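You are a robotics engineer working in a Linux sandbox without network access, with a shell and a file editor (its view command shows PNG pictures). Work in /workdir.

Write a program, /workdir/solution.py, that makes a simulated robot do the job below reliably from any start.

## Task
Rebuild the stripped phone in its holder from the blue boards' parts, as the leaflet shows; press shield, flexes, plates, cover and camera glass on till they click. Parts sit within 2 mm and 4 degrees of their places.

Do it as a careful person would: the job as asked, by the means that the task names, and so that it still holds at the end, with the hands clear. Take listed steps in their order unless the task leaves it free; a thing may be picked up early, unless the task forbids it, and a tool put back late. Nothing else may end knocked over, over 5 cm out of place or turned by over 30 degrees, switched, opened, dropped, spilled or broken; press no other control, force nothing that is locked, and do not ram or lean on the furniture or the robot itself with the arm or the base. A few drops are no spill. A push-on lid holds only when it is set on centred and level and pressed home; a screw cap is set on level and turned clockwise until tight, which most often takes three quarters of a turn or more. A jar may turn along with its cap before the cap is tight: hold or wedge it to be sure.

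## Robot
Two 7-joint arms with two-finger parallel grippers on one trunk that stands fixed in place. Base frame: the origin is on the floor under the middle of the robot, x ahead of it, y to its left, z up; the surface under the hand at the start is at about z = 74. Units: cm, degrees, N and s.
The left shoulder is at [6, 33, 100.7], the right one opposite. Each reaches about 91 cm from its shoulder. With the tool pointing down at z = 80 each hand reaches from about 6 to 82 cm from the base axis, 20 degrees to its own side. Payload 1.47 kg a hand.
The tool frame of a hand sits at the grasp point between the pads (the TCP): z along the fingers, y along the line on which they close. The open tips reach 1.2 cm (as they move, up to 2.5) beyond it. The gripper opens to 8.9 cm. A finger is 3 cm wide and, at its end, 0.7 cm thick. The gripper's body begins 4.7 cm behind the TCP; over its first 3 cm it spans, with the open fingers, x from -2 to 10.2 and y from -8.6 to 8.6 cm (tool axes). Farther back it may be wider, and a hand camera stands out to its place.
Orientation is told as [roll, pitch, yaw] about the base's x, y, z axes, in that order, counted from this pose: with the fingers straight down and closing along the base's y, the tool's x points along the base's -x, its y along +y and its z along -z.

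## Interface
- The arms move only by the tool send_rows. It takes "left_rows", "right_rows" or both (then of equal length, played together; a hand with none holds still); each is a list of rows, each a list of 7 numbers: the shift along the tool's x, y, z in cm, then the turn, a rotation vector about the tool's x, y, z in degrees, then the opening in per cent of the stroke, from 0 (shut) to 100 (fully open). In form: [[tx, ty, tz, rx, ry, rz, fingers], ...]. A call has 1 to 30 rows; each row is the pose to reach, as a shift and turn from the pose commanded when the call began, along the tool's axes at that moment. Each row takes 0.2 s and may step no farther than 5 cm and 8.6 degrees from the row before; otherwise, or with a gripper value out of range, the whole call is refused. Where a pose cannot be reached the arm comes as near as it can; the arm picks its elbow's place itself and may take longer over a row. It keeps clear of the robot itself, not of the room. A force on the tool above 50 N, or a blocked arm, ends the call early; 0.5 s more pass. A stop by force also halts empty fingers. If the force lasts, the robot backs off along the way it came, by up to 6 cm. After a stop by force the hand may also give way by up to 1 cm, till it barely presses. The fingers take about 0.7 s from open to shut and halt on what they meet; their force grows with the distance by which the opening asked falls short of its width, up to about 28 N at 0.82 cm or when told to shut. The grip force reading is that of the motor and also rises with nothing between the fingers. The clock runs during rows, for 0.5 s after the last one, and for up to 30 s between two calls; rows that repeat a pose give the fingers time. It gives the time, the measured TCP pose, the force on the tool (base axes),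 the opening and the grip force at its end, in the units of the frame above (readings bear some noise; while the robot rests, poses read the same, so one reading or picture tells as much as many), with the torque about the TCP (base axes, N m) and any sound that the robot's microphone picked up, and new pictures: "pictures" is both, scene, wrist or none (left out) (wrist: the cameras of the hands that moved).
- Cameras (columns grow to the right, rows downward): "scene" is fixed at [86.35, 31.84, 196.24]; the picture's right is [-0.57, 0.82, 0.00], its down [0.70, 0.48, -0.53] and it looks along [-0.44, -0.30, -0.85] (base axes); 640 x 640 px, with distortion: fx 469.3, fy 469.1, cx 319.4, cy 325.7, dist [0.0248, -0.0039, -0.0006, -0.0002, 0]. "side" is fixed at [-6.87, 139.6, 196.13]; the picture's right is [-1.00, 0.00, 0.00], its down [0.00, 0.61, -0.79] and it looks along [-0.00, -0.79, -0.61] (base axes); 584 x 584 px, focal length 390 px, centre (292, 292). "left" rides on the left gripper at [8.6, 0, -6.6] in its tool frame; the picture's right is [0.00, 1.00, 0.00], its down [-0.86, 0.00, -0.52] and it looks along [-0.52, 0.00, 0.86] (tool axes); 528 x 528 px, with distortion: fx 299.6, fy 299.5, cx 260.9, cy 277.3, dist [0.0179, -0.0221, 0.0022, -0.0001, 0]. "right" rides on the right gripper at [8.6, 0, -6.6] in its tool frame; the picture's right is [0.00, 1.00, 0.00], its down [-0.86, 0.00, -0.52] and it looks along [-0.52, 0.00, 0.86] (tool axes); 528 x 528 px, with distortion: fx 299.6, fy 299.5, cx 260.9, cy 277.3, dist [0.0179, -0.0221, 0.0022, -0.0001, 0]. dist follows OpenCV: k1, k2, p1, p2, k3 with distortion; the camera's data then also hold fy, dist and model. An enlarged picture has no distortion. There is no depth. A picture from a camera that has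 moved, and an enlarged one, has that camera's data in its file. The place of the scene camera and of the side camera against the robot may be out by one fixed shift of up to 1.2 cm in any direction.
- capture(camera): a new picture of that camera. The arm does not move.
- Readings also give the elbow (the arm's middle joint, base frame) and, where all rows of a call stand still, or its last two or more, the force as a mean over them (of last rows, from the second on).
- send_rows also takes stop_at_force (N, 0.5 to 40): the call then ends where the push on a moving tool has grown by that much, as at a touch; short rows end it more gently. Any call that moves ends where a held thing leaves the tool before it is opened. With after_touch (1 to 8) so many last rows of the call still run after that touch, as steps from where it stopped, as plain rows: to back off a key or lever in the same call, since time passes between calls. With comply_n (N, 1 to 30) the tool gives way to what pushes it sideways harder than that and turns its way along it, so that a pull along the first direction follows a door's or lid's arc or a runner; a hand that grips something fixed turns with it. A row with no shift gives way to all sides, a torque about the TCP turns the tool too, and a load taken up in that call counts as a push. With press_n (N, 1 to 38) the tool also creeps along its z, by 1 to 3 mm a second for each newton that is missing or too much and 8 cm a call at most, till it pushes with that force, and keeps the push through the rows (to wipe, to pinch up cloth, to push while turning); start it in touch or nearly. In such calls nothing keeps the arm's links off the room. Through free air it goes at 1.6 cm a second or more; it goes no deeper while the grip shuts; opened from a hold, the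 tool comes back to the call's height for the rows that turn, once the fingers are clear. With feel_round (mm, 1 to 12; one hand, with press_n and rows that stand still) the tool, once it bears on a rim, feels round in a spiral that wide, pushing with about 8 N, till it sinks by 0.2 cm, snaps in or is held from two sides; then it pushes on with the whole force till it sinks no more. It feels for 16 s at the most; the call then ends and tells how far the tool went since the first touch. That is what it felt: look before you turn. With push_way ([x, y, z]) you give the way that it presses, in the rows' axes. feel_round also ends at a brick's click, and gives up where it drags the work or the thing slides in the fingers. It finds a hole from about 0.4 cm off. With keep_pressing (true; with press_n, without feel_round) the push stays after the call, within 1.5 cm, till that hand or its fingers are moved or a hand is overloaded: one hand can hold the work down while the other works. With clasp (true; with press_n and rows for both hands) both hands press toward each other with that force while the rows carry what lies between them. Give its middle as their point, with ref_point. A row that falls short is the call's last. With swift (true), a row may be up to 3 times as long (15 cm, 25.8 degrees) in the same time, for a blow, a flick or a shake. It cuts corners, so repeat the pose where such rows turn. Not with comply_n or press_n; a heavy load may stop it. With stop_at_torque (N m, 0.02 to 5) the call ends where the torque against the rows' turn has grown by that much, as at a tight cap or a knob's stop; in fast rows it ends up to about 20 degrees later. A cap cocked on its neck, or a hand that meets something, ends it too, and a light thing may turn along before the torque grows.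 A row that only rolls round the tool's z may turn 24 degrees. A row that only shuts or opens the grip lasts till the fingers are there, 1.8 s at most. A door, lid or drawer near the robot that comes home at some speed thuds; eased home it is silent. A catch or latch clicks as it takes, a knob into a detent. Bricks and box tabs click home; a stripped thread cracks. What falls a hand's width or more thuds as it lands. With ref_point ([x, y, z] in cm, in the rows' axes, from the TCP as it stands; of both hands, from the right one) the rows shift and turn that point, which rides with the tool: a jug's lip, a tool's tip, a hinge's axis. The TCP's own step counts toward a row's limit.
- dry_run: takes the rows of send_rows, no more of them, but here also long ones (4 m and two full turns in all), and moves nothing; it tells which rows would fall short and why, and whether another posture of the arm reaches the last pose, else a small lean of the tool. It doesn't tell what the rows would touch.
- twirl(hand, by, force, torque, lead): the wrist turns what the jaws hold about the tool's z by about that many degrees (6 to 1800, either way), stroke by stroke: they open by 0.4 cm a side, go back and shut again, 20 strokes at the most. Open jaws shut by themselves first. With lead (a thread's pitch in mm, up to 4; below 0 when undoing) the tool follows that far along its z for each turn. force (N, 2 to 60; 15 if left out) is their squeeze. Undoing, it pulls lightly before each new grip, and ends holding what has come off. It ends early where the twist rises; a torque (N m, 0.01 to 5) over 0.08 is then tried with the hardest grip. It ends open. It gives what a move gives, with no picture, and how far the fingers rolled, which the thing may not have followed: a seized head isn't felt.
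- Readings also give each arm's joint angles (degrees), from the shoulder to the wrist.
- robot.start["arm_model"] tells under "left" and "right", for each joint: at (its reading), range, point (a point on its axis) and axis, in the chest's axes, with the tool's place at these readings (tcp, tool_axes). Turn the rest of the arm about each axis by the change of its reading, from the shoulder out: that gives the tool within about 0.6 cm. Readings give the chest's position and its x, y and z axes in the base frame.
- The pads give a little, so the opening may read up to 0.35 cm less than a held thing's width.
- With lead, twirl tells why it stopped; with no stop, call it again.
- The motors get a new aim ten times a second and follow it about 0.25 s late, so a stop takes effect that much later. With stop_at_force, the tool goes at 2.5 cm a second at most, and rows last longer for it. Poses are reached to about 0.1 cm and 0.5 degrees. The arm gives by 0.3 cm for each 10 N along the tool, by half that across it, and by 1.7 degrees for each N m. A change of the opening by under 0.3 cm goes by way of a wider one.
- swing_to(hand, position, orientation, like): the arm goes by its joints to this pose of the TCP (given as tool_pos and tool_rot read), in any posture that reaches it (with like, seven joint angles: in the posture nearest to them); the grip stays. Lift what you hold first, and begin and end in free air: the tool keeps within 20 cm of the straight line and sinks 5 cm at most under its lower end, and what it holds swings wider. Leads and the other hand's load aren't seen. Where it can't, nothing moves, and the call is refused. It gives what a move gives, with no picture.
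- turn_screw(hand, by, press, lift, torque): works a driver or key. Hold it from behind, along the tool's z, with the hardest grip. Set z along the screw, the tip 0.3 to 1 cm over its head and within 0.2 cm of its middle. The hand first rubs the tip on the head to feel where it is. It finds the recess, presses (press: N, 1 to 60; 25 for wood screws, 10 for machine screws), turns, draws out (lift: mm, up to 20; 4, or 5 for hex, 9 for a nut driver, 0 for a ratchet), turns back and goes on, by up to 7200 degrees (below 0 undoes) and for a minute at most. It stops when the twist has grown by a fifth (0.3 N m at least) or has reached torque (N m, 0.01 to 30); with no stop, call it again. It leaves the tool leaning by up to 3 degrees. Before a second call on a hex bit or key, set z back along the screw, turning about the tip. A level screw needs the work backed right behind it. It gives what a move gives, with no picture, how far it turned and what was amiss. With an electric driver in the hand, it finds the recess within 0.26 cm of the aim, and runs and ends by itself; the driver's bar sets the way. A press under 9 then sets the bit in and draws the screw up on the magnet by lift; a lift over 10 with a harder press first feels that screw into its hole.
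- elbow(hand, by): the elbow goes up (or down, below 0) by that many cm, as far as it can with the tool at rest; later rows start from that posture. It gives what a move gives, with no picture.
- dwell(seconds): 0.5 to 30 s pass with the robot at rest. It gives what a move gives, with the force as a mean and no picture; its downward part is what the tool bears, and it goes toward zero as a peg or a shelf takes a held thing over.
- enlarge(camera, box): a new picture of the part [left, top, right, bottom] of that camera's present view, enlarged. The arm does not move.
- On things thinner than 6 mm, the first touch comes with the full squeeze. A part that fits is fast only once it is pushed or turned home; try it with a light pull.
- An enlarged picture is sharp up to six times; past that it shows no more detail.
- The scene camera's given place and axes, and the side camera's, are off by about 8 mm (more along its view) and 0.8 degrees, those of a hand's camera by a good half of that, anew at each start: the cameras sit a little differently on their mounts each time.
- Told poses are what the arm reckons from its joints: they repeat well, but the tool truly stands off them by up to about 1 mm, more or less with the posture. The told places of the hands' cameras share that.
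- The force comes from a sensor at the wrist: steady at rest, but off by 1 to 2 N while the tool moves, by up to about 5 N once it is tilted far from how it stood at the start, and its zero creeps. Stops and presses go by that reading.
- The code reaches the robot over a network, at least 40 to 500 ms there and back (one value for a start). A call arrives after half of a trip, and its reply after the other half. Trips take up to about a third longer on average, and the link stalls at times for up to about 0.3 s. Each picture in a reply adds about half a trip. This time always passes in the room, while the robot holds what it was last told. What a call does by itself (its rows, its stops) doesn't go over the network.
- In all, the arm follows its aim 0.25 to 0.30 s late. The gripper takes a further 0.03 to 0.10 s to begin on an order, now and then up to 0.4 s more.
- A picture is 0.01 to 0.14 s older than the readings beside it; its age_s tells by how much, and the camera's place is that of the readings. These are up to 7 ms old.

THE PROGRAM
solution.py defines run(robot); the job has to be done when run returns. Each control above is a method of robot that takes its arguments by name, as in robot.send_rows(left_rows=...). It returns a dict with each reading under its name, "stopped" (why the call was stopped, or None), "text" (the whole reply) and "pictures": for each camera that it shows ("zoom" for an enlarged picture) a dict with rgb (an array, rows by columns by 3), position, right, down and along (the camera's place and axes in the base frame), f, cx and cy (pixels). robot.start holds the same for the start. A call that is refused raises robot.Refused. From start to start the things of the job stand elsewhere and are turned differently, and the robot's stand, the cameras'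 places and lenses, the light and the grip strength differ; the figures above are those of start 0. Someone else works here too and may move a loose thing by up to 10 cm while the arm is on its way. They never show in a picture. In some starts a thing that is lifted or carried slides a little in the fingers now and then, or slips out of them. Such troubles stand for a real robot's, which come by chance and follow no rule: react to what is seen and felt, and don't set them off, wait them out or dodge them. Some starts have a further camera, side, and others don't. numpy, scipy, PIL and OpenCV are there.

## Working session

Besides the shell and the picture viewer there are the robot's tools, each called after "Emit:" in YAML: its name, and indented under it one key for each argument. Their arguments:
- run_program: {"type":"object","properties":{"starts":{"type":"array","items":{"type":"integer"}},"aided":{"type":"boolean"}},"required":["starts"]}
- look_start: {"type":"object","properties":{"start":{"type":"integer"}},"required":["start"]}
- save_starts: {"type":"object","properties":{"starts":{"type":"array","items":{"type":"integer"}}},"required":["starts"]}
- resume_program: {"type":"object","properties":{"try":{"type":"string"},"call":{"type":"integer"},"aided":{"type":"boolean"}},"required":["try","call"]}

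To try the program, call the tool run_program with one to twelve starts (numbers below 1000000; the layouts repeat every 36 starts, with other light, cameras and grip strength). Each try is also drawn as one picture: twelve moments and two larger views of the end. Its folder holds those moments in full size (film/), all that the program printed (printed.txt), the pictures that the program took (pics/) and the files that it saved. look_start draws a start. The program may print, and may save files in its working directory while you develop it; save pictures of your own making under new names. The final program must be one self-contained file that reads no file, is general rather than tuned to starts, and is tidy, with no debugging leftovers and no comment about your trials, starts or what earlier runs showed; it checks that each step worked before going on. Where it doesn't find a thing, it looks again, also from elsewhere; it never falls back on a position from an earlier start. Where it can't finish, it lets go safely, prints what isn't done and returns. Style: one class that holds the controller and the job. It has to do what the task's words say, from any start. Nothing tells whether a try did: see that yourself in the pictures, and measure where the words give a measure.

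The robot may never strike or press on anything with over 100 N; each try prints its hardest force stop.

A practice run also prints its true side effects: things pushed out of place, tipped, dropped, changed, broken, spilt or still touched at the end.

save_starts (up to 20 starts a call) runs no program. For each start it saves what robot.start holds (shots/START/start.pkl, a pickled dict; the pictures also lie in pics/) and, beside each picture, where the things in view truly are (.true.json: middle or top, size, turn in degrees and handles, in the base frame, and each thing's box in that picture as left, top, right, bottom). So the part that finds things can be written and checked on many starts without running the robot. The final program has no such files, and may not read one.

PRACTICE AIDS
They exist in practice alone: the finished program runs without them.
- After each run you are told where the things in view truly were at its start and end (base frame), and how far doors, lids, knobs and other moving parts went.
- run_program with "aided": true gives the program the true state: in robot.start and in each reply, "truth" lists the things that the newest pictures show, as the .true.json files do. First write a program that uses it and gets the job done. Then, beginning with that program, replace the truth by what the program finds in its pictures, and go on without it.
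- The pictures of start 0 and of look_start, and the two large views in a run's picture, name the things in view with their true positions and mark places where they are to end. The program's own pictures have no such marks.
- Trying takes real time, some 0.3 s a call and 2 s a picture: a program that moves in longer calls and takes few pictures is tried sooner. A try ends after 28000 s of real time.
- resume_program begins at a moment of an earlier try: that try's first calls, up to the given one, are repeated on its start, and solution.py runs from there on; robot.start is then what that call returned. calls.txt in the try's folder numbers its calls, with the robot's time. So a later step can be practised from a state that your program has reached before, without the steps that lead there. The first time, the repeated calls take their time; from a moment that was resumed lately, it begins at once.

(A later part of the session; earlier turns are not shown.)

```bash
cd /workdir; sed -n 1,420p core.py
```

```text
"""Rebuilds a stripped phone in its holder from the parts on the two blue boards.

Each hand leans 45 degrees outward and grips with the low corner of its pads, which
puts its camera right above the part. Parts, phone and fingers are measured by fitting
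their outlines to enlarged pictures; heights are taken by touch.

Poses are 4 x 4 matrices in cm. A thing's own axes: u along the phone toward its dock,
v across it toward the cameras' side, w up.
"""
from types import SimpleNamespace as Record

import cv2
import numpy as np
from scipy.ndimage import gaussian_filter1d, maximum_filter, maximum_filter1d
from scipy.optimize import least_squares
from scipy.spatial.transform import Rotation

SIDE = {"left": 1, "right": -1}
STROKE = 8.88
LEAN = 45
EASY_TURN = 55
SHOULDER = {"left": (6, 33, 0), "right": (6, -33, 0)}  # from the chest
ARM_REACH, WRIST_OFFSET, HAND_LENGTH = 64, 7.6, 24.7
WALL = -40  # the wrist keeps to the left of this
SWIVEL = {"left": 20, "right": -25}  # third joint: turns both elbows to the left, away from the wall
TABLE = 74.0
BOARD_THICKNESS = 0.5
PEDESTAL = 0.8
FLOOR_HEIGHT = 1.65

# The parts, by the leaflet's steps.
# home: place on the board. seat: what the part rests on, and where.
# shapes: each (u, v, length, breadth, corner radius, bottom, top); the first is the body.
# rings: half axes of printed ellipses, for a part whose body looks like its seat.
# grip: (u, v, w) of the pads' corner, and any further lean. width: what lies between the pads.
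# pinch: how far short of that they are told to close.
# twist: how far it may turn between the pads, where that is more than its length suggests.
# clear: least height of that corner above the seat. spots: where the part is pressed.
# ends: where a fingertip slides it, if not at its spots. eager: it clicks at the lightest touch.
# under: a loose part that it covers for good. sure: the fit's quality that tells it from its empty seat.
PARTS = {
    "main board": dict(
        hand="left", home=(-3.0, -4.0), seat=("phone", -3.85, -0.8, 0), pocket=True,
        shapes=[(0, 0, 2.7, 3.6, 0.06, 0, 0.15), (-0.5, 0, 1.2, 1.6, 0.04, 0.15, 0.3),
                (0.95, 1.1, 0.64, 1.04, 0.15, 0.15, 0.3), (0.95, -1.1, 0.64, 1.04, 0.15, 0.15, 0.3)],
        grip=(0, 0.45, -0.08), width=2.68, clear=0.2, spots=[(-0.5, 0, 0.3)]),
    "dock board": dict(
        hand="right", home=(-6.6, -11.5), seat=("phone", 5.25, 0, 0), pocket=True,
        shapes=[(0, 0, 2.3, 1.6, 0.06, 0, 0.14), (-0.76, 0.3, 0.64, 1.04, 0.15, 0.14, 0.28),
                (0.77, 0, 0.74, 0.86, 0.15, 0.14, 0.45)],
        grip=(0, 0, -0.07), width=2.28, clear=0.25, spots=[(0.77, 0, 0.45)]),
    "front camera": dict(
        hand="left", home=(0.0, -11.5), seat=("phone", -5.95, -2.05, 0), pocket=True,
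        shapes=[(0, 0, 0.9, 0.9, 0.06, 0, 0.5), (0, 0, 0.7, 0.7, 0, 0.5, 0.5)],
        grip=(0, 0, 0.22), width=0.9, clear=0.25, spots=[(0, 0, 0.5)]),
    "ear speaker": dict(
        hand="left", home=(-4.2, -11.5), seat=("phone", -5.95, -0.2, 0), pocket=True,
        shapes=[(0, 0, 0.9, 1.5, 0.06, 0, 0.45), (0, 0, 0.7, 1.3, 0, 0.45, 0.45)],
        grip=(0, 0.3, 0.2), width=0.9, clear=0.25, spots=[(0, 0, 0.45)]),
    "wide camera": dict(
        hand="left", home=(4.2, -7.6), seat=("phone", -4.25, 1.95, 0), pocket=True,
        shapes=[(0, 0, 1.1, 1.1, 0.06, 0, 0.6), (0, 0, 0.8, 0.8, 0.4, 0.6, 0.75)],
        grip=(0, 0, 0.24), width=1.1, clear=0.18, spots=[(0, 0, 0.75)]),
    "main camera": dict(
        hand="left", home=(4.2, -11.5), seat=("phone", -5.75, 1.95, 0), pocket=True,
        shapes=[(0, 0, 1.3, 1.3, 0.06, 0, 0.6), (0, 0, 1.0, 1.0, 0.5, 0.6, 0.75)],
        grip=(0, -0.48, 0.33), width=1.3, twist=5, clear=0.66, spots=[(0, 0, 0.75)]),
    "coin motor": dict(
        hand="right", home=(3.2, -11.5), seat=("phone", 4.61, 2.05, 0), pocket=True,
        shapes=[(0, 0, 1.0, 1.0, 0.5, 0, 0.4), (0, 0, 0.71, 0.71, 0.355, 0.4, 0.4)],
        grip=(0, 0, -0.03), width=1.0, pinch=0.22, clear=0.18, spots=[(0, 0, 0.4)]),
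    "headphone jack": dict(
        hand="right", home=(7.2, -11.5), seat=("phone", 5.87, 1.95, 0), pocket=True,
        shapes=[(0, 0, 1.1, 0.9, 0.06, 0, 0.5), (0.395, 0, 0.19, 0.8, 0, 0.5, 0.5)],
        grip=(0, 0, 0.26), width=1.1, clear=0.45, spots=[(0, 0, 0.5)]),
    "speaker box": dict(
        hand="right", home=(-1.2, -11.5), seat=("phone", 5.25, -2.0, 0), pocket=True,
        shapes=[(0, 0, 2.3, 1.3, 0.06, 0, 0.5), (0, 0, 2.1, 1.1, 0, 0.5, 0.5),
                (-0.36, 0, 1.22, 0.87, 0.33, 0.5, 0.5), (0.735, 0, 0.38, 0.38, 0.19, 0.5, 0.5)],
        grip=(0, 0, 0.22), width=2.28, clear=0.25, spots=[(0, 0, 0.5)]),
    "battery": dict(
        hand="right", home=(-5.2, -5.4), seat=("phone", 0.8, -0.35, 0), pocket=True,
        shapes=[(0, 0, 6.0, 4.6, 0.1, 0, 0.45), (-2.72, 0, 0.54, 4.56, 0, 0.45, 0.45),
                (0.85, -0.93, 3.56, 2.4, 0.2, 0.45, 0.45), (0.85, -0.93, 3.44, 2.28, 0.16, 0.45, 0.45)],
        grip=(0, -0.2, 0.15), width=6.0, clear=0.18, spots=[(0, 0, 0.45)], ends=[(-2, 0, 0.45), (2, 0, 0.45)]),
    "chip shield": dict(
        hand="left", home=(3.0, -3.2), seat=("main board", -0.5, 0, 0.3),
        shapes=[(0, 0, 1.46, 1.86, 0.1, -0.15, 0.12)],
        grip=(0, 0.17, -0.08), width=1.47, clear=0.18, spots=[(0, 0, 0.12)], clicks=True, eager=True, sure=0.88),
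    "charging coil": dict(
        hand="right", home=(5.0, -6.1), seat=("phone", 1.65, -1.35, 0.45),
        shapes=[(0, 0, 3.4, 2.3, 0.3, 0, 0.1)], rings=[(1.505, 1.015), (0.73, 0.332)],
        grip=(0, 0, -0.12), width=3.39, clear=0.06, spots=[(0, 0, 0.1)]),
    "battery flex": dict(
        hand="right", home=(5.6, -1.1), seat=("main board", 1.82, -1.1, 0.45),
        shapes=[(0, 0, 2.2, 0.85, 0.1, 0, 0.1), (0.8, 0, 0.42, 0.62, 0.1, 0.1, 0.1),
                (-0.87, 0, 0.45, 0.85, 0.05, 0.1, 0.1)],
        grip=(0, 0, -0.12), width=2.2, clear=0.05, spots=[(-0.87, 0, 0.1)], clicks=True, eager=True),
    "long flex": dict(
        hand="right", home=(-4.0, 0.3), seat=("phone", 0.8, 0.3, 0.45),
        shapes=[(0, 0, 7.85, 0.85, 0.1, 0, 0.1), (-3.69, 0, 0.46, 0.85, 0.05, 0.1, 0.1),
                (3.69, 0, 0.46, 0.85, 0.05, 0.1, 0.1)],
        grip=(0, 0, -0.15), width=7.84, clear=0.05, spots=[(-3.7, 0, 0.1), (3.7, 0, 0.1)], clicks=True),
    "dock plate": dict(
        hand="left", home=(3.6, 4.0), seat=("phone", 5.3, 0, 0.62),
        shapes=[(0, 0, 2.4, 5.3, 0.25, 0, 0.16), (0.7, 1.14, 0.32, 0.32, 0.16, 0.16, 0.16),
                (0.7, -1.07, 0.32, 0.32, 0.16, 0.16, 0.16), (-0.36, 2.03, 0.98, 0.165, 0, 0.16, 0.16),
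                (-0.36, -2.03, 0.98, 0.165, 0, 0.16, 0.16)],
        grip=(0, 0, -0.08), width=2.4, clear=0.05, spots=[(0.3, 0, 0.16)], clicks=True),
    "board plate": dict(
        hand="left", home=(-2.2, 3.0), seat=("phone", -4.45, -0.65, 0.62),
        shapes=[(0, 0, 4.1, 3.9, 0.25, 0, 0.16), (-1.5, 1.62, 0.32, 0.32, 0.16, 0.16, 0.16),
                (-1.5, -0.53, 0.32, 0.32, 0.16, 0.16, 0.16), (0.38, 1.4, 2.38, 0.11, 0, 0.16, 0.16),
                (0.38, -1.41, 2.38, 0.11, 0, 0.16, 0.16)],
        grip=(0, 0, -0.08), width=4.08, clear=0.05, spots=[(-1.0, 0.4, 0.16)], clicks=True),
    "back cover": dict(
        hand="right", home=(0.0, 8.5), seat=("phone", 0, 0, 0),
        shapes=[(0, 0, 13.6, 6.0, 0.6, 0, 0.93), (-4.98, 1.92, 2.96, 1.47, 0.2, 0.93, 0.93)],
        grip=(-6.63, 1.92, 0.5, 5), width=0.32, pinch=0.32, clear=0.78, spots=[(0, 0, 0.93)],
        ends=[(-4.5, -0.5, 0.93), (4.5, 0, 0.93)], clicks=True, under="charging coil"),
    "camera glass": dict(
        hand="left", home=(0.0, 10.55), seat=("back cover", -5.0, 1.95, 0.8),
        shapes=[(0, 0, 3.25, 1.73, 0.28, 0.13, 0.34), (-0.73, 0, 1.1, 1.1, 0.55, 0.34, 0.34),
                (0.72, 0, 0.92, 0.92, 0.46, 0.34, 0.34)],
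        grip=(0, 0, 0.08), width=3.3, clear=0.24, spots=[(0, 0, 0.34)], clicks=True, eager=True),
}
BOARDS = {"left": (0, 0, 12.8, 27.8, 0.6, 0, 0), "right": (0, 0, 18.8, 27.8, 0.6, 0, 0)}
HOLDER = (0, 0, 16.5, 8.3, 0.6, -0.28, -0.28)
BEZEL = (0, 0, 14.47, 6.88, 1.0, -0.28, 0)
RIM = (0, 0, 13.11, 5.49, 0.6, 0, 0.22)
CLEARING = (0, -11, 0)  # free table between the boards, in the phone's frame
RIB_HEIGHT = 0.15
POCKET_PLAY = 0.06
BEVEL = 0.025
DRAG = 0.007  # how far opening fingers draw a part back, for each cm of its width


def frame(x=0.0, y=0.0, z=0.0, rx=0.0, ry=0.0, rz=0.0):
    """The pose with this shift and this rotation vector, in degrees."""
    pose = np.eye(4)
    pose[:3, :3] = Rotation.from_rotvec([rx, ry, rz], degrees=True).as_matrix()
    pose[:3, 3] = x, y, z
    return pose


def between(start, end):
    """The shift and rotation vector that lead from start to end, in start's axes."""
    step = np.linalg.inv(start) @ end
    return np.r_[step[:3, 3], Rotation.from_matrix(step[:3, :3]).as_rotvec(degrees=True)]


def apply(pose, points):
    return np.asarray(points, float) @ pose[:3, :3].T + pose[:3, 3]


def yaw_of(pose):
    return np.degrees(np.arctan2(pose[1, 0], pose[0, 0]))


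def tilt_of(pose):
    return np.degrees(np.arccos(min(pose[2, 2], 1)))


def apart(one, other):
    """The distance between two poses over the table."""
    return np.linalg.norm(one[:2, 3] - other[:2, 3])


def heading_of(pose):
    """How far a pose is turned from the phone's way, in which a hand leans straight outward."""
    return (yaw_of(pose) + 270) % 360 - 180


def level(pose, height=None):
    """The same place and heading without tilt, at another height if one is given."""
    return frame(*pose[:2, 3], pose[2, 3] if height is None else height, rz=yaw_of(pose))



def finger_length(gap):
    """How far the tips reach beyond the TCP; the fingers swing on an arc."""
    return np.sqrt(30.25 - (gap / 2 - 0.894) ** 2) - 2.99


def corner(gap, lean=LEAN):
    """The level frame midway between the pads' low corners, in the tool's frame."""
    c, s = np.cos(np.radians(lean)), np.sin(np.radians(lean))
    return np.array([[0, c, s, -1.5], [1, 0, 0, 0], [0, s, -c, finger_length(gap)], [0, 0, 0, 1]])


def tool_for(place, gap, lean=LEAN):
    return place @ np.linalg.inv(corner(gap, lean))


def hand_points(width):
    """Points on the underside of the open fingers and of the gripper's body, in the pads' frame."""
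    points = [(side * (width / 2 + out), along, abs(along) + rise) for side in (-1, 1) for along in np.linspace(-2, 2, 21)
              for out, rise in ((0.1, 0), (0.55, 0), (1.0, 0), (1.7, 0.75))]
    return np.array([*points, (8.6, -5.4, 4.2), (-8.6, -5.4, 4.2)])


def outline(shapes, inward=False, walls=False, sign=0, spacing=0.15):
    """Edge points as rows: place, normal, tangent, depth of the wall below, sign of contrast."""
    rows = []
    for u, v, length, breadth, radius, bottom, top in shapes:
        half = np.array([length, breadth]) / 2 - radius
        marks = []
        for angle in np.arange(4) * np.pi / 2:
            normal = np.round([np.cos(angle), np.sin(angle)])
            along = np.array([-normal[1], normal[0]])
            run = abs(along) @ half - 0.04
            if run > 0:
                for t in np.linspace(-run, run, max(int(2 * run / spacing), 8)):
                    marks.append((normal * (half + radius) + t * along, normal))
            if radius > 0.155:
                for turn in angle + np.radians([9, 27, 45, 63, 81]):
                    ray = np.array([np.cos(turn), np.sin(turn)])
                    marks.append(((normal + along) * half + radius * ray, ray))
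        for point, normal in marks:
            normal = -normal if inward else normal
            rows.append([u + point[0], v + point[1], top, *normal, 0, -normal[1], normal[0], 0,
                         (top - bottom) * walls, sign])
    return np.array(rows)


def ring_outline(rings, height):
    rows = []
    for a, b in rings:
        for turn in np.linspace(0, 2 * np.pi, 60, endpoint=False):
            c, s = np.cos(turn), np.sin(turn)
            x, y = np.array([b * c, a * s]) / np.hypot(b * c, a * s)
            rows.append([a * c, b * s, height, x, y, 0, -y, x, 0, 0, 0])
    return np.array(rows)


def finger_outline(gap):
    """The fingers' edges that the hand camera sees against the table, in the tool's frame."""
    length, rows = finger_length(gap), []
    c, s = np.cos(np.radians(38.5)), np.sin(np.radians(38.5))
    for side in (-1, 1):
        face, inward = side * (gap / 2 + 0.013), (0, -side, 0)
        rows += [(x, face, length - 0.089, *inward, 1, 0, 0) for x in np.linspace(-1.1, 1.1, 16)]
        rows += [(-1.49, face, length - z, *inward, 0, 0, 1) for z in np.linspace(0.5, 3.0, 16)]
        rows += [(1.142 + 0.4 * c, face + side * y, length - 0.348 + 0.4 * s, c, 0, s, 0, 1, 0)
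                 for y in np.linspace(0.2, 0.45, 8)]
        rows += [(1.542, face + side * 0.667, length - z, 0, side, 0, 0, 0, 1) for z in np.linspace(0.5, 1.3, 6)]
    return np.c_[rows, np.zeros(len(rows)), np.ones(len(rows))]


def moved(pose, edges):
    out = edges.copy()
    out[:, 0:3] = apply(pose, edges[:, 0:3])
    out[:, 3:6] = edges[:, 3:6] @ pose[:3, :3].T
    out[:, 6:9] = edges[:, 6:9] @ pose[:3, :3].T
    return out


def block(pose, shape, margin=0.0):
    """A shape as a box that hides what lies behind it: its middle's pose and half sizes."""
    u, v, length, breadth, _, bottom, top = shape
    return pose @ frame(u, v, (bottom + top) / 2), np.array([length / 2 + margin, breadth / 2 + margin, (top - bottom) / 2])


def hidden(points, eye, blocks):
    """Which points cannot be seen from the eye."""
    out = np.zeros(points.shape[:-1], bool)
    for pose, half in blocks:
        inverse = np.linalg.inv(pose)
        start = apply(inverse, points)
        way = apply(inverse, eye) - start + 1e-9
        a, b = (-half - start) / way, (half - start) / way
        out |= np.minimum(a, b).max(-1).clip(0) < np.maximum(a, b).min(-1).clip(None, 1)
    return out


def headroom(points, table, blocks):
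    """How far the points keep above the table and the level boxes that stand on it."""
    ground = np.full(len(points), table)
    for pose, half in blocks:
        over = (abs((points - pose[:3, 3]) @ pose[:3, :2]) < half[:2] + 0.1).all(1)
        ground[over] = np.maximum(ground[over], pose[2, 3] + half[2])
    return (points[:, 2] - ground).min()


def project(shot, points):
    local = apply(np.linalg.inv(shot.camera), points)
    x, y = (local[..., :2] / local[..., 2:].clip(0.1)).clip(-1.5, 1.5).T
    k1, k2, p1, p2, k3 = shot.dist
    r = x * x + y * y
    gain = 1 + r * (k1 + r * (k2 + r * k3))
    warped = np.array([x * gain + 2 * p1 * x * y + p2 * (r + 2 * x * x), y * gain + p1 * (r + 2 * y * y) + 2 * p2 * x * y])
    return warped.T * shot.focal + shot.centre


def in_view(shot, pixels, margin=4):
    return ((pixels > margin) & (pixels < np.array(shot.image.shape[1::-1]) - 1 - margin)).all(-1)


def sample(image, pixels):
    pixels = pixels.astype(np.float32)
    return cv2.remap(image, pixels[..., 0], pixels[..., 1], cv2.INTER_LINEAR, borderMode=cv2.BORDER_REPLICATE)


def sight(shot, edges, pose, blocks):
    """Where a model's visible edges fall in a picture, and how they move with its pose."""
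    eye = shot.camera[:3, 3]
    points, normals = edges[:, 0:3].copy(), edges[:, 3:6]
    facing = ((apply(np.linalg.inv(pose), eye) - points) * normals).sum(1) > 0
    points[:, 2] -= facing * edges[:, 9]
    seen = in_view(shot, project(shot, apply(pose, points)))
    seen &= ~hidden(apply(pose, points + 0.04 * normals + [0, 0, 0.01]), eye, [*shot.blocks, *blocks])
    points, edges = points[seen], edges[seen]
    pixels = project(shot, apply(pose, points))
    along = project(shot, apply(pose, points + 0.01 * edges[:, 6:9])) - pixels
    along /= np.linalg.norm(along, axis=1, keepdims=True)
    across = along[:, ::-1] * [-1, 1]
    across *= np.sign(((project(shot, apply(pose, points + 0.01 * edges[:, 3:6])) - pixels) * across).sum(1))[:, None]
    slopes = np.stack([((project(shot, apply(pose @ frame(*step), points)) - pixels) * across).sum(1) / 1e-3
                       for step in 1e-3 * np.eye(6)], 1)
    return Record(shot=shot, pixels=pixels, along=along, across=across, slopes=slopes, sign=edges[:, 10], index=np.flatnonzero(seen))


def contrast(view, reach):
    """Edge strength at every half pixel along each edge point's normal, reach pixels to either side."""
    offsets = np.arange(-2 * reach - 8, 2 * reach + 9) / 2
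    line = view.pixels[:, None] + offsets[:, None] * view.across[:, None]
    profile = sum(sample(view.shot.image, line + k * view.along[:, None]) for k in (-3, -1.5, 0, 1.5, 3)) / 5
    slope = 2 * gaussian_filter1d(profile, 2, axis=1, order=1)[:, 8:-8]
    signed = (view.sign[:, None] * slope.sum(2) / 1.7).clip(0)
    return np.where(view.sign[:, None] == 0, np.linalg.norm(slope, axis=2), signed)


def fit(shots, edges, guess, reach, spread, blocks=()):
    """Fits an edge model's pose to pictures; returns it with the share of edges that were found.

    reach: how far to search in up to three of the six freedoms. spread: how far each may be off.
    """
    pose, reach, spread = guess, np.array(reach, float), np.array(spread, float)
    axes, free = np.flatnonzero(reach), np.flatnonzero(spread)

    def views():
        return [view for view in (sight(shot, edges, pose, blocks) for shot in shots) if len(view.pixels) > 5]

    for _ in range(2 if len(axes) else 0):
        seen = views()
        if not seen:
            return guess, 0.0
        slopes = np.vstack([view.slopes[:, axes] for view in seen])
        travel = abs(slopes).max(0) * reach[axes]
        counts = np.ceil(travel / 0.8).clip(1, 12).astype(int)
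        steps = reach[axes] / counts
        grid = np.stack(np.meshgrid(*[np.arange(-n, n + 1) * s for n, s in zip(counts, steps)])).reshape(len(axes), -1)
        span = int(travel.sum()) + 2
        strength = np.vstack([contrast(view, span) for view in seen])
        strength = maximum_filter1d(strength / (strength + 0.03), 2 * int((travel / counts).max()) + 1, axis=1)
        cells = np.rint(2 * (slopes @ grid + span)).astype(int)
        change = np.zeros(6)
        change[axes] = grid[:, np.take_along_axis(strength, cells, 1).sum(0).argmax()]
        pose = pose @ frame(*change)
        reach[axes] = np.minimum(3 * steps, reach[axes])

    offsets = np.arange(-24, 25) / 2
    for band in (3, 2.5, 2, 2):
        seen = views()
        if not seen:
            return guess, 0.0
        slopes = np.vstack([view.slopes for view in seen])
        grain = np.clip(BEVEL * abs(slopes[:, :2]).max(), 1, 3)
        slopes, span = slopes[:, free], band * grain
        strength = np.vstack([contrast(view, 12) for view in seen])
        peaks = (strength >= np.roll(strength, 1, 1)) & (strength > np.roll(strength, -1, 1)) & (abs(offsets) <= span)
        best = (peaks * strength * np.exp(-(offsets / span) ** 2)).argmax(1).clip(1, 47)
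        before, peak, after = (strength[np.arange(len(best)), best + k] for k in (-1, 0, 1))
        gaps = offsets[best] + 0.25 * (before - after) / (before - 2 * peak + after - 1e-9)
        found = (abs(gaps) <= span + 0.5) & (peak > max(0.008, 3 * np.percentile(strength, 30)))
        gaps = np.where(found, gaps, 0)
        drift = between(guess, pose)[free]
        step = np.zeros(len(free))
        for _ in range(6):
            weights = found * peak / (peak + 0.03) / (1 + ((gaps - slopes @ step) / grain) ** 2)
            weights *= 150 * len(seen) / len(gaps) / grain ** 2
            step = np.linalg.solve(slopes.T * weights @ slopes + np.diag(spread[free] ** -2),
                                   slopes.T * weights @ gaps - drift / spread[free] ** 2)
        change = np.zeros(6)
        change[free] = step
        pose = pose @ frame(*change)
    return pose, float(np.mean(found & (abs(gaps - slopes @ step) < 1.3 * grain)))


def search(shots, edges, middle, span, yaws, scale):
    """Level poses within span of middle at which an edge model matches best, as (score, pose)."""
    radius = int(np.linalg.norm(edges[:, :2], axis=1).max() * scale) + 4
    ticks = np.arange(-span * scale - radius, span * scale + radius) / scale
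    ground = np.dstack(np.meshgrid(ticks, ticks, [0.0])) + middle
    field, count = np.zeros(ground.shape[:2], complex), np.zeros(ground.shape[:2])
    for shot in shots:
        pixels = project(shot, ground)
        seen = in_view(shot, pixels) & ~hidden(ground, shot.camera[:3, 3], shot.blocks)
        blur = 0.5 * shot.focal[0] / (shot.camera[2, 3] - middle[2]) / scale
        image = sample(cv2.GaussianBlur(shot.image, (0, 0), blur), pixels)
        twice = ((cv2.Sobel(image, -1, 1, 0) + 1j * cv2.Sobel(image, -1, 0, 1)) ** 2).sum(2) / 64
        size = np.sqrt(abs(twice)) + 1e-9
        field += seen * twice / (size * (size + 0.02))
        count += seen
    field = (field / count.clip(1)).astype(np.complex64)
    inner, scores = np.s_[radius:-radius, radius:-radius], []
    for yaw in yaws:
        turned = moved(frame(rz=yaw), edges)
        cells = np.rint(turned[:, :2] * scale).astype(int) + radius
        kernel = np.zeros((2 * radius + 1,) * 2, np.complex64)
        np.add.at(kernel, (cells[:, 1], cells[:, 0]), (turned[:, 3] + 1j * turned[:, 4]) ** 2 / len(edges))
        scores.append(sum(cv2.filter2D(f(field).copy(), -1, f(kernel).copy(), borderType=cv2.BORDER_CONSTANT)
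                          for f in (np.real, np.imag))[inner])
    score, turn = np.max(scores, 0), np.argmax(scores, 0)
    cells = np.argwhere(score == maximum_filter(score, scale + 1))
    cells = sorted(map(tuple, cells), key=lambda cell: -score[cell])[:30]
    return [(float(score[cell]), frame(*ground[inner][cell], rz=yaws[turn[cell]])) for cell in cells]


class PhoneBuilder:
```

```bash
cd /workdir; sed -n 420,720p core.py
```

```text
class PhoneBuilder:
    """Moves the arms, measures with the hand cameras and does the job."""

    def __init__(self, robot):
        self.robot = robot
        self.reading = robot.start
        usual = dict(pocket=False, clicks=False, eager=False, rings=None, ends=None, under=None, twist=0, pinch=0.3, sure=0.75)
        self.parts = {name: Record(name=name, **{**usual, **entry}) for name, entry in PARTS.items()}
        for part in self.parts.values():
            part.size, part.top, part.grip, part.tried = max(part.shapes[0][2:4]), part.shapes[0][6], frame(*part.grip), []
            part.edges = ring_outline(part.rings, part.top) if part.rings else outline(part.shapes)
        self.aim = {hand: self.tool(hand) for hand in SIDE}
        self.opening = dict.fromkeys(SIDE, STROKE)
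        self.mount = {hand: np.linalg.inv(self.tool(hand)) @ self.camera_of(robot.start["pictures"][hand]) for hand in SIDE}
        self.phone = {}
        self.floor = {}
        self.board = {}
        self.fitted = {"phone": np.eye(4)}
        self.active = None
        self.clicked = False

    # Arms

    def tool(self, hand):
        pose = frame(*self.reading[hand + "_tool_pos"])
        turn = Rotation.from_euler("xyz", self.reading[hand + "_tool_rot"], degrees=True)
        pose[:3, :3] = turn.as_matrix() @ np.diag([-1, 1, -1])
        return pose

    def gap(self, hand):
        return self.reading[hand + "_finger_gap"]

    def tip(self, hand):
        return self.tool(hand) @ corner(self.gap(hand))

    def load(self, hand):
        return self.reading[hand + "_ft_force"][2]

    def note(self, reply):
        self.reading = reply
        self.clicked |= "snap" in str(reply.get("heard"))

    def move(self, hand, *legs, **options):
        """Runs legs of (tool pose, opening in cm, cm a row); tells whether the last pose was reached."""
        path, here = [], self.aim[hand]
        for target, opening, pace in legs:
            way = between(here, target)
            count = int(max(1, np.ceil(np.linalg.norm(way[:3]) / pace - 1e-6), np.ceil(np.linalg.norm(way[3:]) / 8)))
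            path += [(here @ frame(*(way * k / count)), opening) for k in range(1, count + 1)]
            here = target
        for first in range(0, len(path), 30):
            chunk = path[first:first + 30]
            rows = [[*between(self.aim[hand], pose).tolist(), float(np.clip(100 * opening / STROKE, 0, 100))]
                    for pose, opening in chunk]
            self.note(self.robot.send_rows(**{hand + "_rows": rows}, **options))
            self.aim[hand], self.opening[hand] = chunk[-1]
            if self.reading["stopped"] or "out of reach" in self.reading["text"]:
                self.aim[hand] = self.tool(hand)
                return False
        return True

    def posture(self, hand, target, way):
        """Joint angles for a tool pose, with the elbow up and the wrist turned little; way: the sign of its bend, or 0."""
        model = self.robot.start["arm_model"][hand]
        chest, tool = frame(*self.reading["chest position"]), frame(*model["tcp"])
        chest[:3, :3], tool[:3, :3] = np.transpose(self.reading["chest axes"]), np.transpose(model["tool_axes"])

        def error(angles):
            pose = chest
            for point, axis, turn in zip(np.array(model["point"]), np.array(model["axis"]), angles - model["at"]):
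                pose = pose @ frame(*point, *(axis * turn)) @ frame(*-point)
            wishes = np.array([0.02 * angles[1], 0.04 * (angles[2] - SWIVEL[hand]), 0.01 * angles[4]])
            return np.r_[between(pose @ tool, target), wishes]

        limits = np.array(model["range"], float)
        if way:
            limits[5, int(way < 0)] = 0
        answers = [least_squares(error, [20, 30, SWIVEL[hand], 110, twist, bend, -twist], bounds=limits.T, max_nfev=60)
                   for twist in (60, -60) for bend in (30, -30) if bend * way >= 0]
        return min(answers, key=lambda answer: answer.cost).x.tolist()

    def strain(self, hand, pads):
        """By how much a pose of the pads overstretches the arm or nears the wall."""
        wrist = tool_for(pads, 1) @ frame(z=-HAND_LENGTH)
        x, y, z = apply(np.linalg.inv(wrist), np.add(self.reading["chest position"], SHOULDER[hand]))
        stretch = np.hypot(np.hypot(x, y) - WRIST_OFFSET, z)
        return max(stretch - ARM_REACH, WALL - wrist[1, 3], 0)

    def at_ease(self, hand, pose, height=None):
        """The same place without tilt, turned as much like the pose as the arm follows with ease."""
        yaws = np.clip(heading_of(pose), -EASY_TURN, EASY_TURN) * np.array([1, 0.5, 0]) - 90
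        return min((frame(*level(pose, height)[:3, 3], rz=yaw) for yaw in yaws), key=lambda pads: self.strain(hand, pads))

    def swing(self, hand, target, like):
        """Goes to a tool pose by the joints; tells whether the robot could."""
        turn = Rotation.from_matrix(target[:3, :3] @ np.diag([-1, 1, -1])).as_euler("xyz", degrees=True)
        try:
            self.note(self.robot.swing_to(hand=hand, position=target[:3, 3].tolist(), orientation=turn.tolist(), like=list(like)))
        except self.robot.Refused:
            return False
        self.aim[hand] = self.tool(hand) if self.reading["stopped"] else target
        return not self.reading["stopped"]

    def lift(self, hand, height, opening=None, pace=0.6):
        self.move(hand, (frame(z=height) @ self.aim[hand], self.opening[hand] if opening is None else opening, pace))

    def travel(self, hand, target, opening, pace=4.9):
        """Goes over to a tool pose by way of the greater height; the last swing sheds what the rows have strayed."""
        here = self.aim[hand]
        rise = target[2, 3] - here[2, 3]
        legs = [(target, opening, pace)]
        if rise > 0.2:
            legs = [(frame(z=rise) @ here, self.opening[hand], 2), *legs]
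        elif rise < -0.5:
            legs = [(frame(z=-rise) @ target, opening, pace), (target, opening, min(pace, -rise / 2))]
        if not self.move(hand, *legs):
            return False
        self.swing(hand, target, self.reading[hand + "_joint angles"])
        return True

    def cross(self, hand, target, way=0):
        """Goes high over a tool pose by the joints, which sets the elbow afresh."""
        if self.tip(hand)[2, 3] < TABLE + 10:
            self.lift(hand, TABLE + 11 - self.tip(hand)[2, 3], pace=3)
        return self.swing(hand, frame(z=max(TABLE + 13 - target[2, 3], 0)) @ target, self.posture(hand, target, way))

    def reach(self, hand, target, opening):
        """Goes to a tool pose: straight if it is near and the rows get there, else from above."""
        distance, turn = np.linalg.norm(between(self.aim[hand], target).reshape(2, 3), axis=1)
        if distance < 10 and turn < 40 and self.travel(hand, target, opening):
            return True
        self.cross(hand, target)
        return self.travel(hand, target, opening)

    def touch(self, hand, expected, leeway):
        """Lowers the fingers gently on a surface about expected high; returns its height or None."""
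        opening, tip = self.opening[hand], self.aim[hand] @ corner(self.gap(hand))
        near, beyond = (tool_for(level(tip, expected + d), self.gap(hand)) for d in (leeway, -leeway))
        if self.move(hand, (near, opening, 0.5), (beyond, opening, 0.1), stop_at_force=2):
            return None
        return self.tip(hand)[2, 3]

    def push(self, hand):
        """Presses straight down from a touch, harder while nothing has clicked, then lifts off."""
        for force in (6, 14):
            here = self.aim[hand]
            self.move(hand, *[(here, self.opening[hand], 1)] * 7, press_n=force, push_way=(-here[2, :3]).tolist(), comply_n=2)
            self.aim[hand] = self.tool(hand)
            if self.clicked:
                break
        self.lift(hand, 1.4)
        self.aim[hand] = self.tool(hand)

    def park(self, hand):
        rest = tool_for(frame(54, 30 * SIDE[hand], TABLE + 16, rz=-90), self.opening[hand], 31)
        if not self.cross(hand, rest):
            self.travel(hand, rest, self.opening[hand])

    def let_go(self, hand):
        """Lowers what the fingers may hold until it touches, and opens them."""
        if self.gap(hand) > 0.2 and self.reading[hand + "_gripper_force"] > 2.5:
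            down = frame(z=TABLE + 0.2 - self.tip(hand)[2, 3]) @ self.aim[hand]
            self.move(hand, (down, self.opening[hand], 0.5), stop_at_force=2)
            self.lift(hand, 0, opening=self.gap(hand) + 0.5)

    def use(self, hand):
        """Takes the other hand out of the way."""
        if self.active not in (None, hand):
            self.park(self.active)
        self.active = hand

    # Cameras

    @staticmethod
    def camera_of(picture):
        pose = frame(*picture["position"])
        pose[:3, :3] = Rotation.from_matrix(np.stack([picture[k] for k in ("right", "down", "along")], 1)).as_matrix()
        return pose

    def shot(self, hand, picture):
        tool, gap = self.tool(hand), self.gap(hand)
        length = finger_length(gap)
        blocks = [(tool @ frame(0, side * (gap / 2 + y), length - z), np.array(half)) for side in (-1, 1)
                  for y, z, half in ((0.34, 2.95, (1.58, 0.39, 3.0)), (0.9, 3.5, (0.95, 0.5, 3.0)), (0.9, 6.5, (1.9, 1.9, 2.3)))]
        return Record(image=np.sqrt(picture["rgb"].astype(np.float32) / 255), tool=tool, blocks=blocks,
                      camera=tool @ self.mount[hand], dist=picture.get("dist", np.zeros(5)),
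                      focal=np.array([picture["f"], picture.get("fy", picture["f"])]),
                      centre=np.array([picture["cx"], picture["cy"]]))

    def capture(self, hand):
        return self.shot(hand, self.robot.capture(camera=hand)["pictures"][hand])

    def look(self, hand, point, size):
        """An enlarged picture that shows a square of this size around a point."""
        lens = self.robot.start["pictures"][hand]
        x, y, z = apply(np.linalg.inv(self.tool(hand) @ self.mount[hand]), point)
        width = lens["rgb"].shape[0]
        side = int(np.clip(max(size, 8) * lens["f"] / z, width / 6, width))
        left, top = (int(np.clip(c + lens["f"] * t / z - side / 2, 0, width - side)) for c, t in ((lens["cx"], x), (lens["cy"], y)))
        reply = self.robot.enlarge(camera=hand, box=[left, top, left + side, top + side])
        return self.shot(hand, reply["pictures"]["zoom"])

    def calibrate(self, hand):
        """Finds how the camera sits on its mount from the fingers' outline."""
        shot = self.look(hand, apply(self.tool(hand), [0, 0, 1.2]), self.gap(hand) + 4)
        shot.blocks = []
        edges = moved(np.linalg.inv(self.mount[hand]), finger_outline(self.gap(hand)))
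        pose, quality = fit([shot], edges, shot.camera, (1, 1, 1, 0, 0, 0), (0.5, 0.5, 0.5, 0.1, 0.1, 0.4))
        self.mount[hand] = self.mount[hand] @ np.linalg.inv(pose) @ shot.camera
        return quality > 0.6

    def board_outline(self, hand):
        edges = [outline([BOARDS[hand]], spacing=0.4)]
        edges += [moved(frame(*part.home, PEDESTAL), outline(part.shapes[:1], spacing=0.4))
                  for part in self.parts.values() if part.hand == hand]
        return np.vstack(edges)

    def phone_outline(self):
        """The edges of the phone as far as it is built, and the boxes that hide some of them."""
        pockets = [(*part.seat[1:3], part.shapes[0][2] + POCKET_PLAY, part.shapes[0][3] + POCKET_PLAY, 0.1, 0, RIB_HEIGHT)
                   for part in self.parts.values() if part.pocket and part.name not in self.fitted]
        edges = np.vstack([outline([BEZEL], walls=True, sign=1), outline([HOLDER], spacing=0.4)]
                          + [outline([pocket], inward=True, walls=True, sign=1) for pocket in pockets])
        length, breadth = RIM[2:4]
        walls = [(s * (length / 2 + 0.1), 0, 0.2, breadth, 0, 0, RIM[6]) for s in (-1, 1)]
        walls += [(0, s * (breadth / 2 + 0.1), length, 0.2, 0, 0, RIM[6]) for s in (-1, 1)]
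        boxes = [block(np.eye(4), wall) for wall in walls]
        boxes += [block(pose, self.parts[name].shapes[0], 0.04) for name, pose in self.fitted.items() if name != "phone"]
        return edges, boxes

    def measure_phone(self, hand, blocks=(), near=True):
        """Where the phone appears from the arm's present posture; near: it was measured closely before."""
        edges, boxes = self.phone_outline()
        guess = self.phone[hand]
        boxes = [*((guess @ pose, half) for pose, half in boxes), *blocks]
        shots, results = [self.look(hand, guess[:3, 3], 17)], [(guess, 0.45)]
        if not near:
            results.append(fit(shots, edges, guess, (0.4, 0.4, 0, 0, 0, 1.6), (0.5, 0.5, 0.3, 0.5, 0.5, 2), boxes))
        else:
            results.append(fit(shots, edges, guess, (0.15, 0.15, 0, 0, 0, 0.6), (0.1, 0.1, 0.05, 0.1, 0.1, 0.2), boxes))
        if results[1][1] < 0.75:
            pose, quality = fit(shots, edges, guess, (0.5, 0.5, 0.5, 0, 0, 0), (0.3, 0.3, 0.3, 0.1, 0.1, 0.5), boxes)
            results.append((pose, quality - 0.08))
        return max(results, key=lambda result: result[1])[0]

    # The job

    def survey(self, hand):
        """Calibrates a hand's camera and finds its board and the phone, from another place if need be."""
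        yaws = np.arange(-136, -43, 2)
        for x, y, height in ((60, 18, 21), (64, 14, 27), (56, 24, 27), (64, 22, 16)):
            if not self.cross(hand, tool_for(frame(x, y * SIDE[hand], TABLE + height, rz=-90), 5, 31)):
                continue
            self.move(hand, (self.aim[hand], 6, 1))
            if not self.calibrate(hand):
                continue
            shot = self.capture(hand)
            for found, edges, middle, span, lies, scale in (
                    (self.board, self.board_outline(hand), (68, 18 * SIDE[hand], TABLE + PEDESTAL), 36, BOARD_THICKNESS, 4),
                    (self.phone, self.phone_outline()[0], (72, 5, TABLE + FLOOR_HEIGHT), 25, FLOOR_HEIGHT, 6)):
                _, pose = search([shot], edges, middle, span, yaws, scale)[0]
                pose, quality = fit([shot], edges, level(pose, TABLE + lies), (0.5, 0.5, 0, 0, 0, 2), (1, 1, 0, 0, 0, 3))
                if quality > 0.65:
                    found[hand] = pose
            if hand in self.board and hand in self.phone:
                return
        raise RuntimeError(f"the {hand} hand's camera does not find its board and the phone")

    def sound(self, hand, place):
        """The height at which the fingertips meet a surface that is seen at this place."""
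        for _ in range(3):
            self.reach(hand, tool_for(level(place) @ frame(z=1.6), 1), 1)
            height = self.touch(hand, place[2, 3], 0.4)
            self.lift(hand, 2, pace=1)
            if height is not None and abs(height - place[2, 3]) < 0.25:
                return height
        raise RuntimeError(f"the {hand} hand does not feel a surface where it is seen")

    def study(self, hand):
        """Takes the heights of a hand's board and of the phone's floor by touch, and measures the phone."""
        self.use(hand)
        self.board[hand][2, 3] = self.sound(hand, self.board[hand] @ frame(0, -9 if hand == "right" else -8))
        for part in self.parts.values():
            if part.hand == hand:
                part.pose = part.pedestal = self.board[hand] @ frame(*part.home, PEDESTAL)
        self.reach(hand, tool_for(level(self.phone[hand]) @ frame(0.8, -0.3, 1.6), 1), 1)
        self.phone[hand] = self.measure_phone(hand, near=False)
        middle = self.phone[hand] @ frame(0.8, -0.3)
        self.floor[hand] = self.sound(hand, middle) - middle[2, 3]

    def seat_of(self, part):
        """The part's place in the phone's frame."""
        return self.fitted[part.seat[0]] @ frame(*part.seat[1:])

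    def goal(self, part, phone):
        """A part's seat in the phone as seen, level and at the height at which the fingers meet it."""
        doubt = np.clip((phone[2, 3] - self.phone[part.hand][2, 3]) / 2, -0.05, 0.05)
        return level(frame(z=self.floor[part.hand] - doubt) @ phone @ self.seat_of(part))

    def near_seat(self, part):
        return np.linalg.norm((part.pose - self.goal(part, self.phone[part.hand]))[:3, 3]) < 1.1
```

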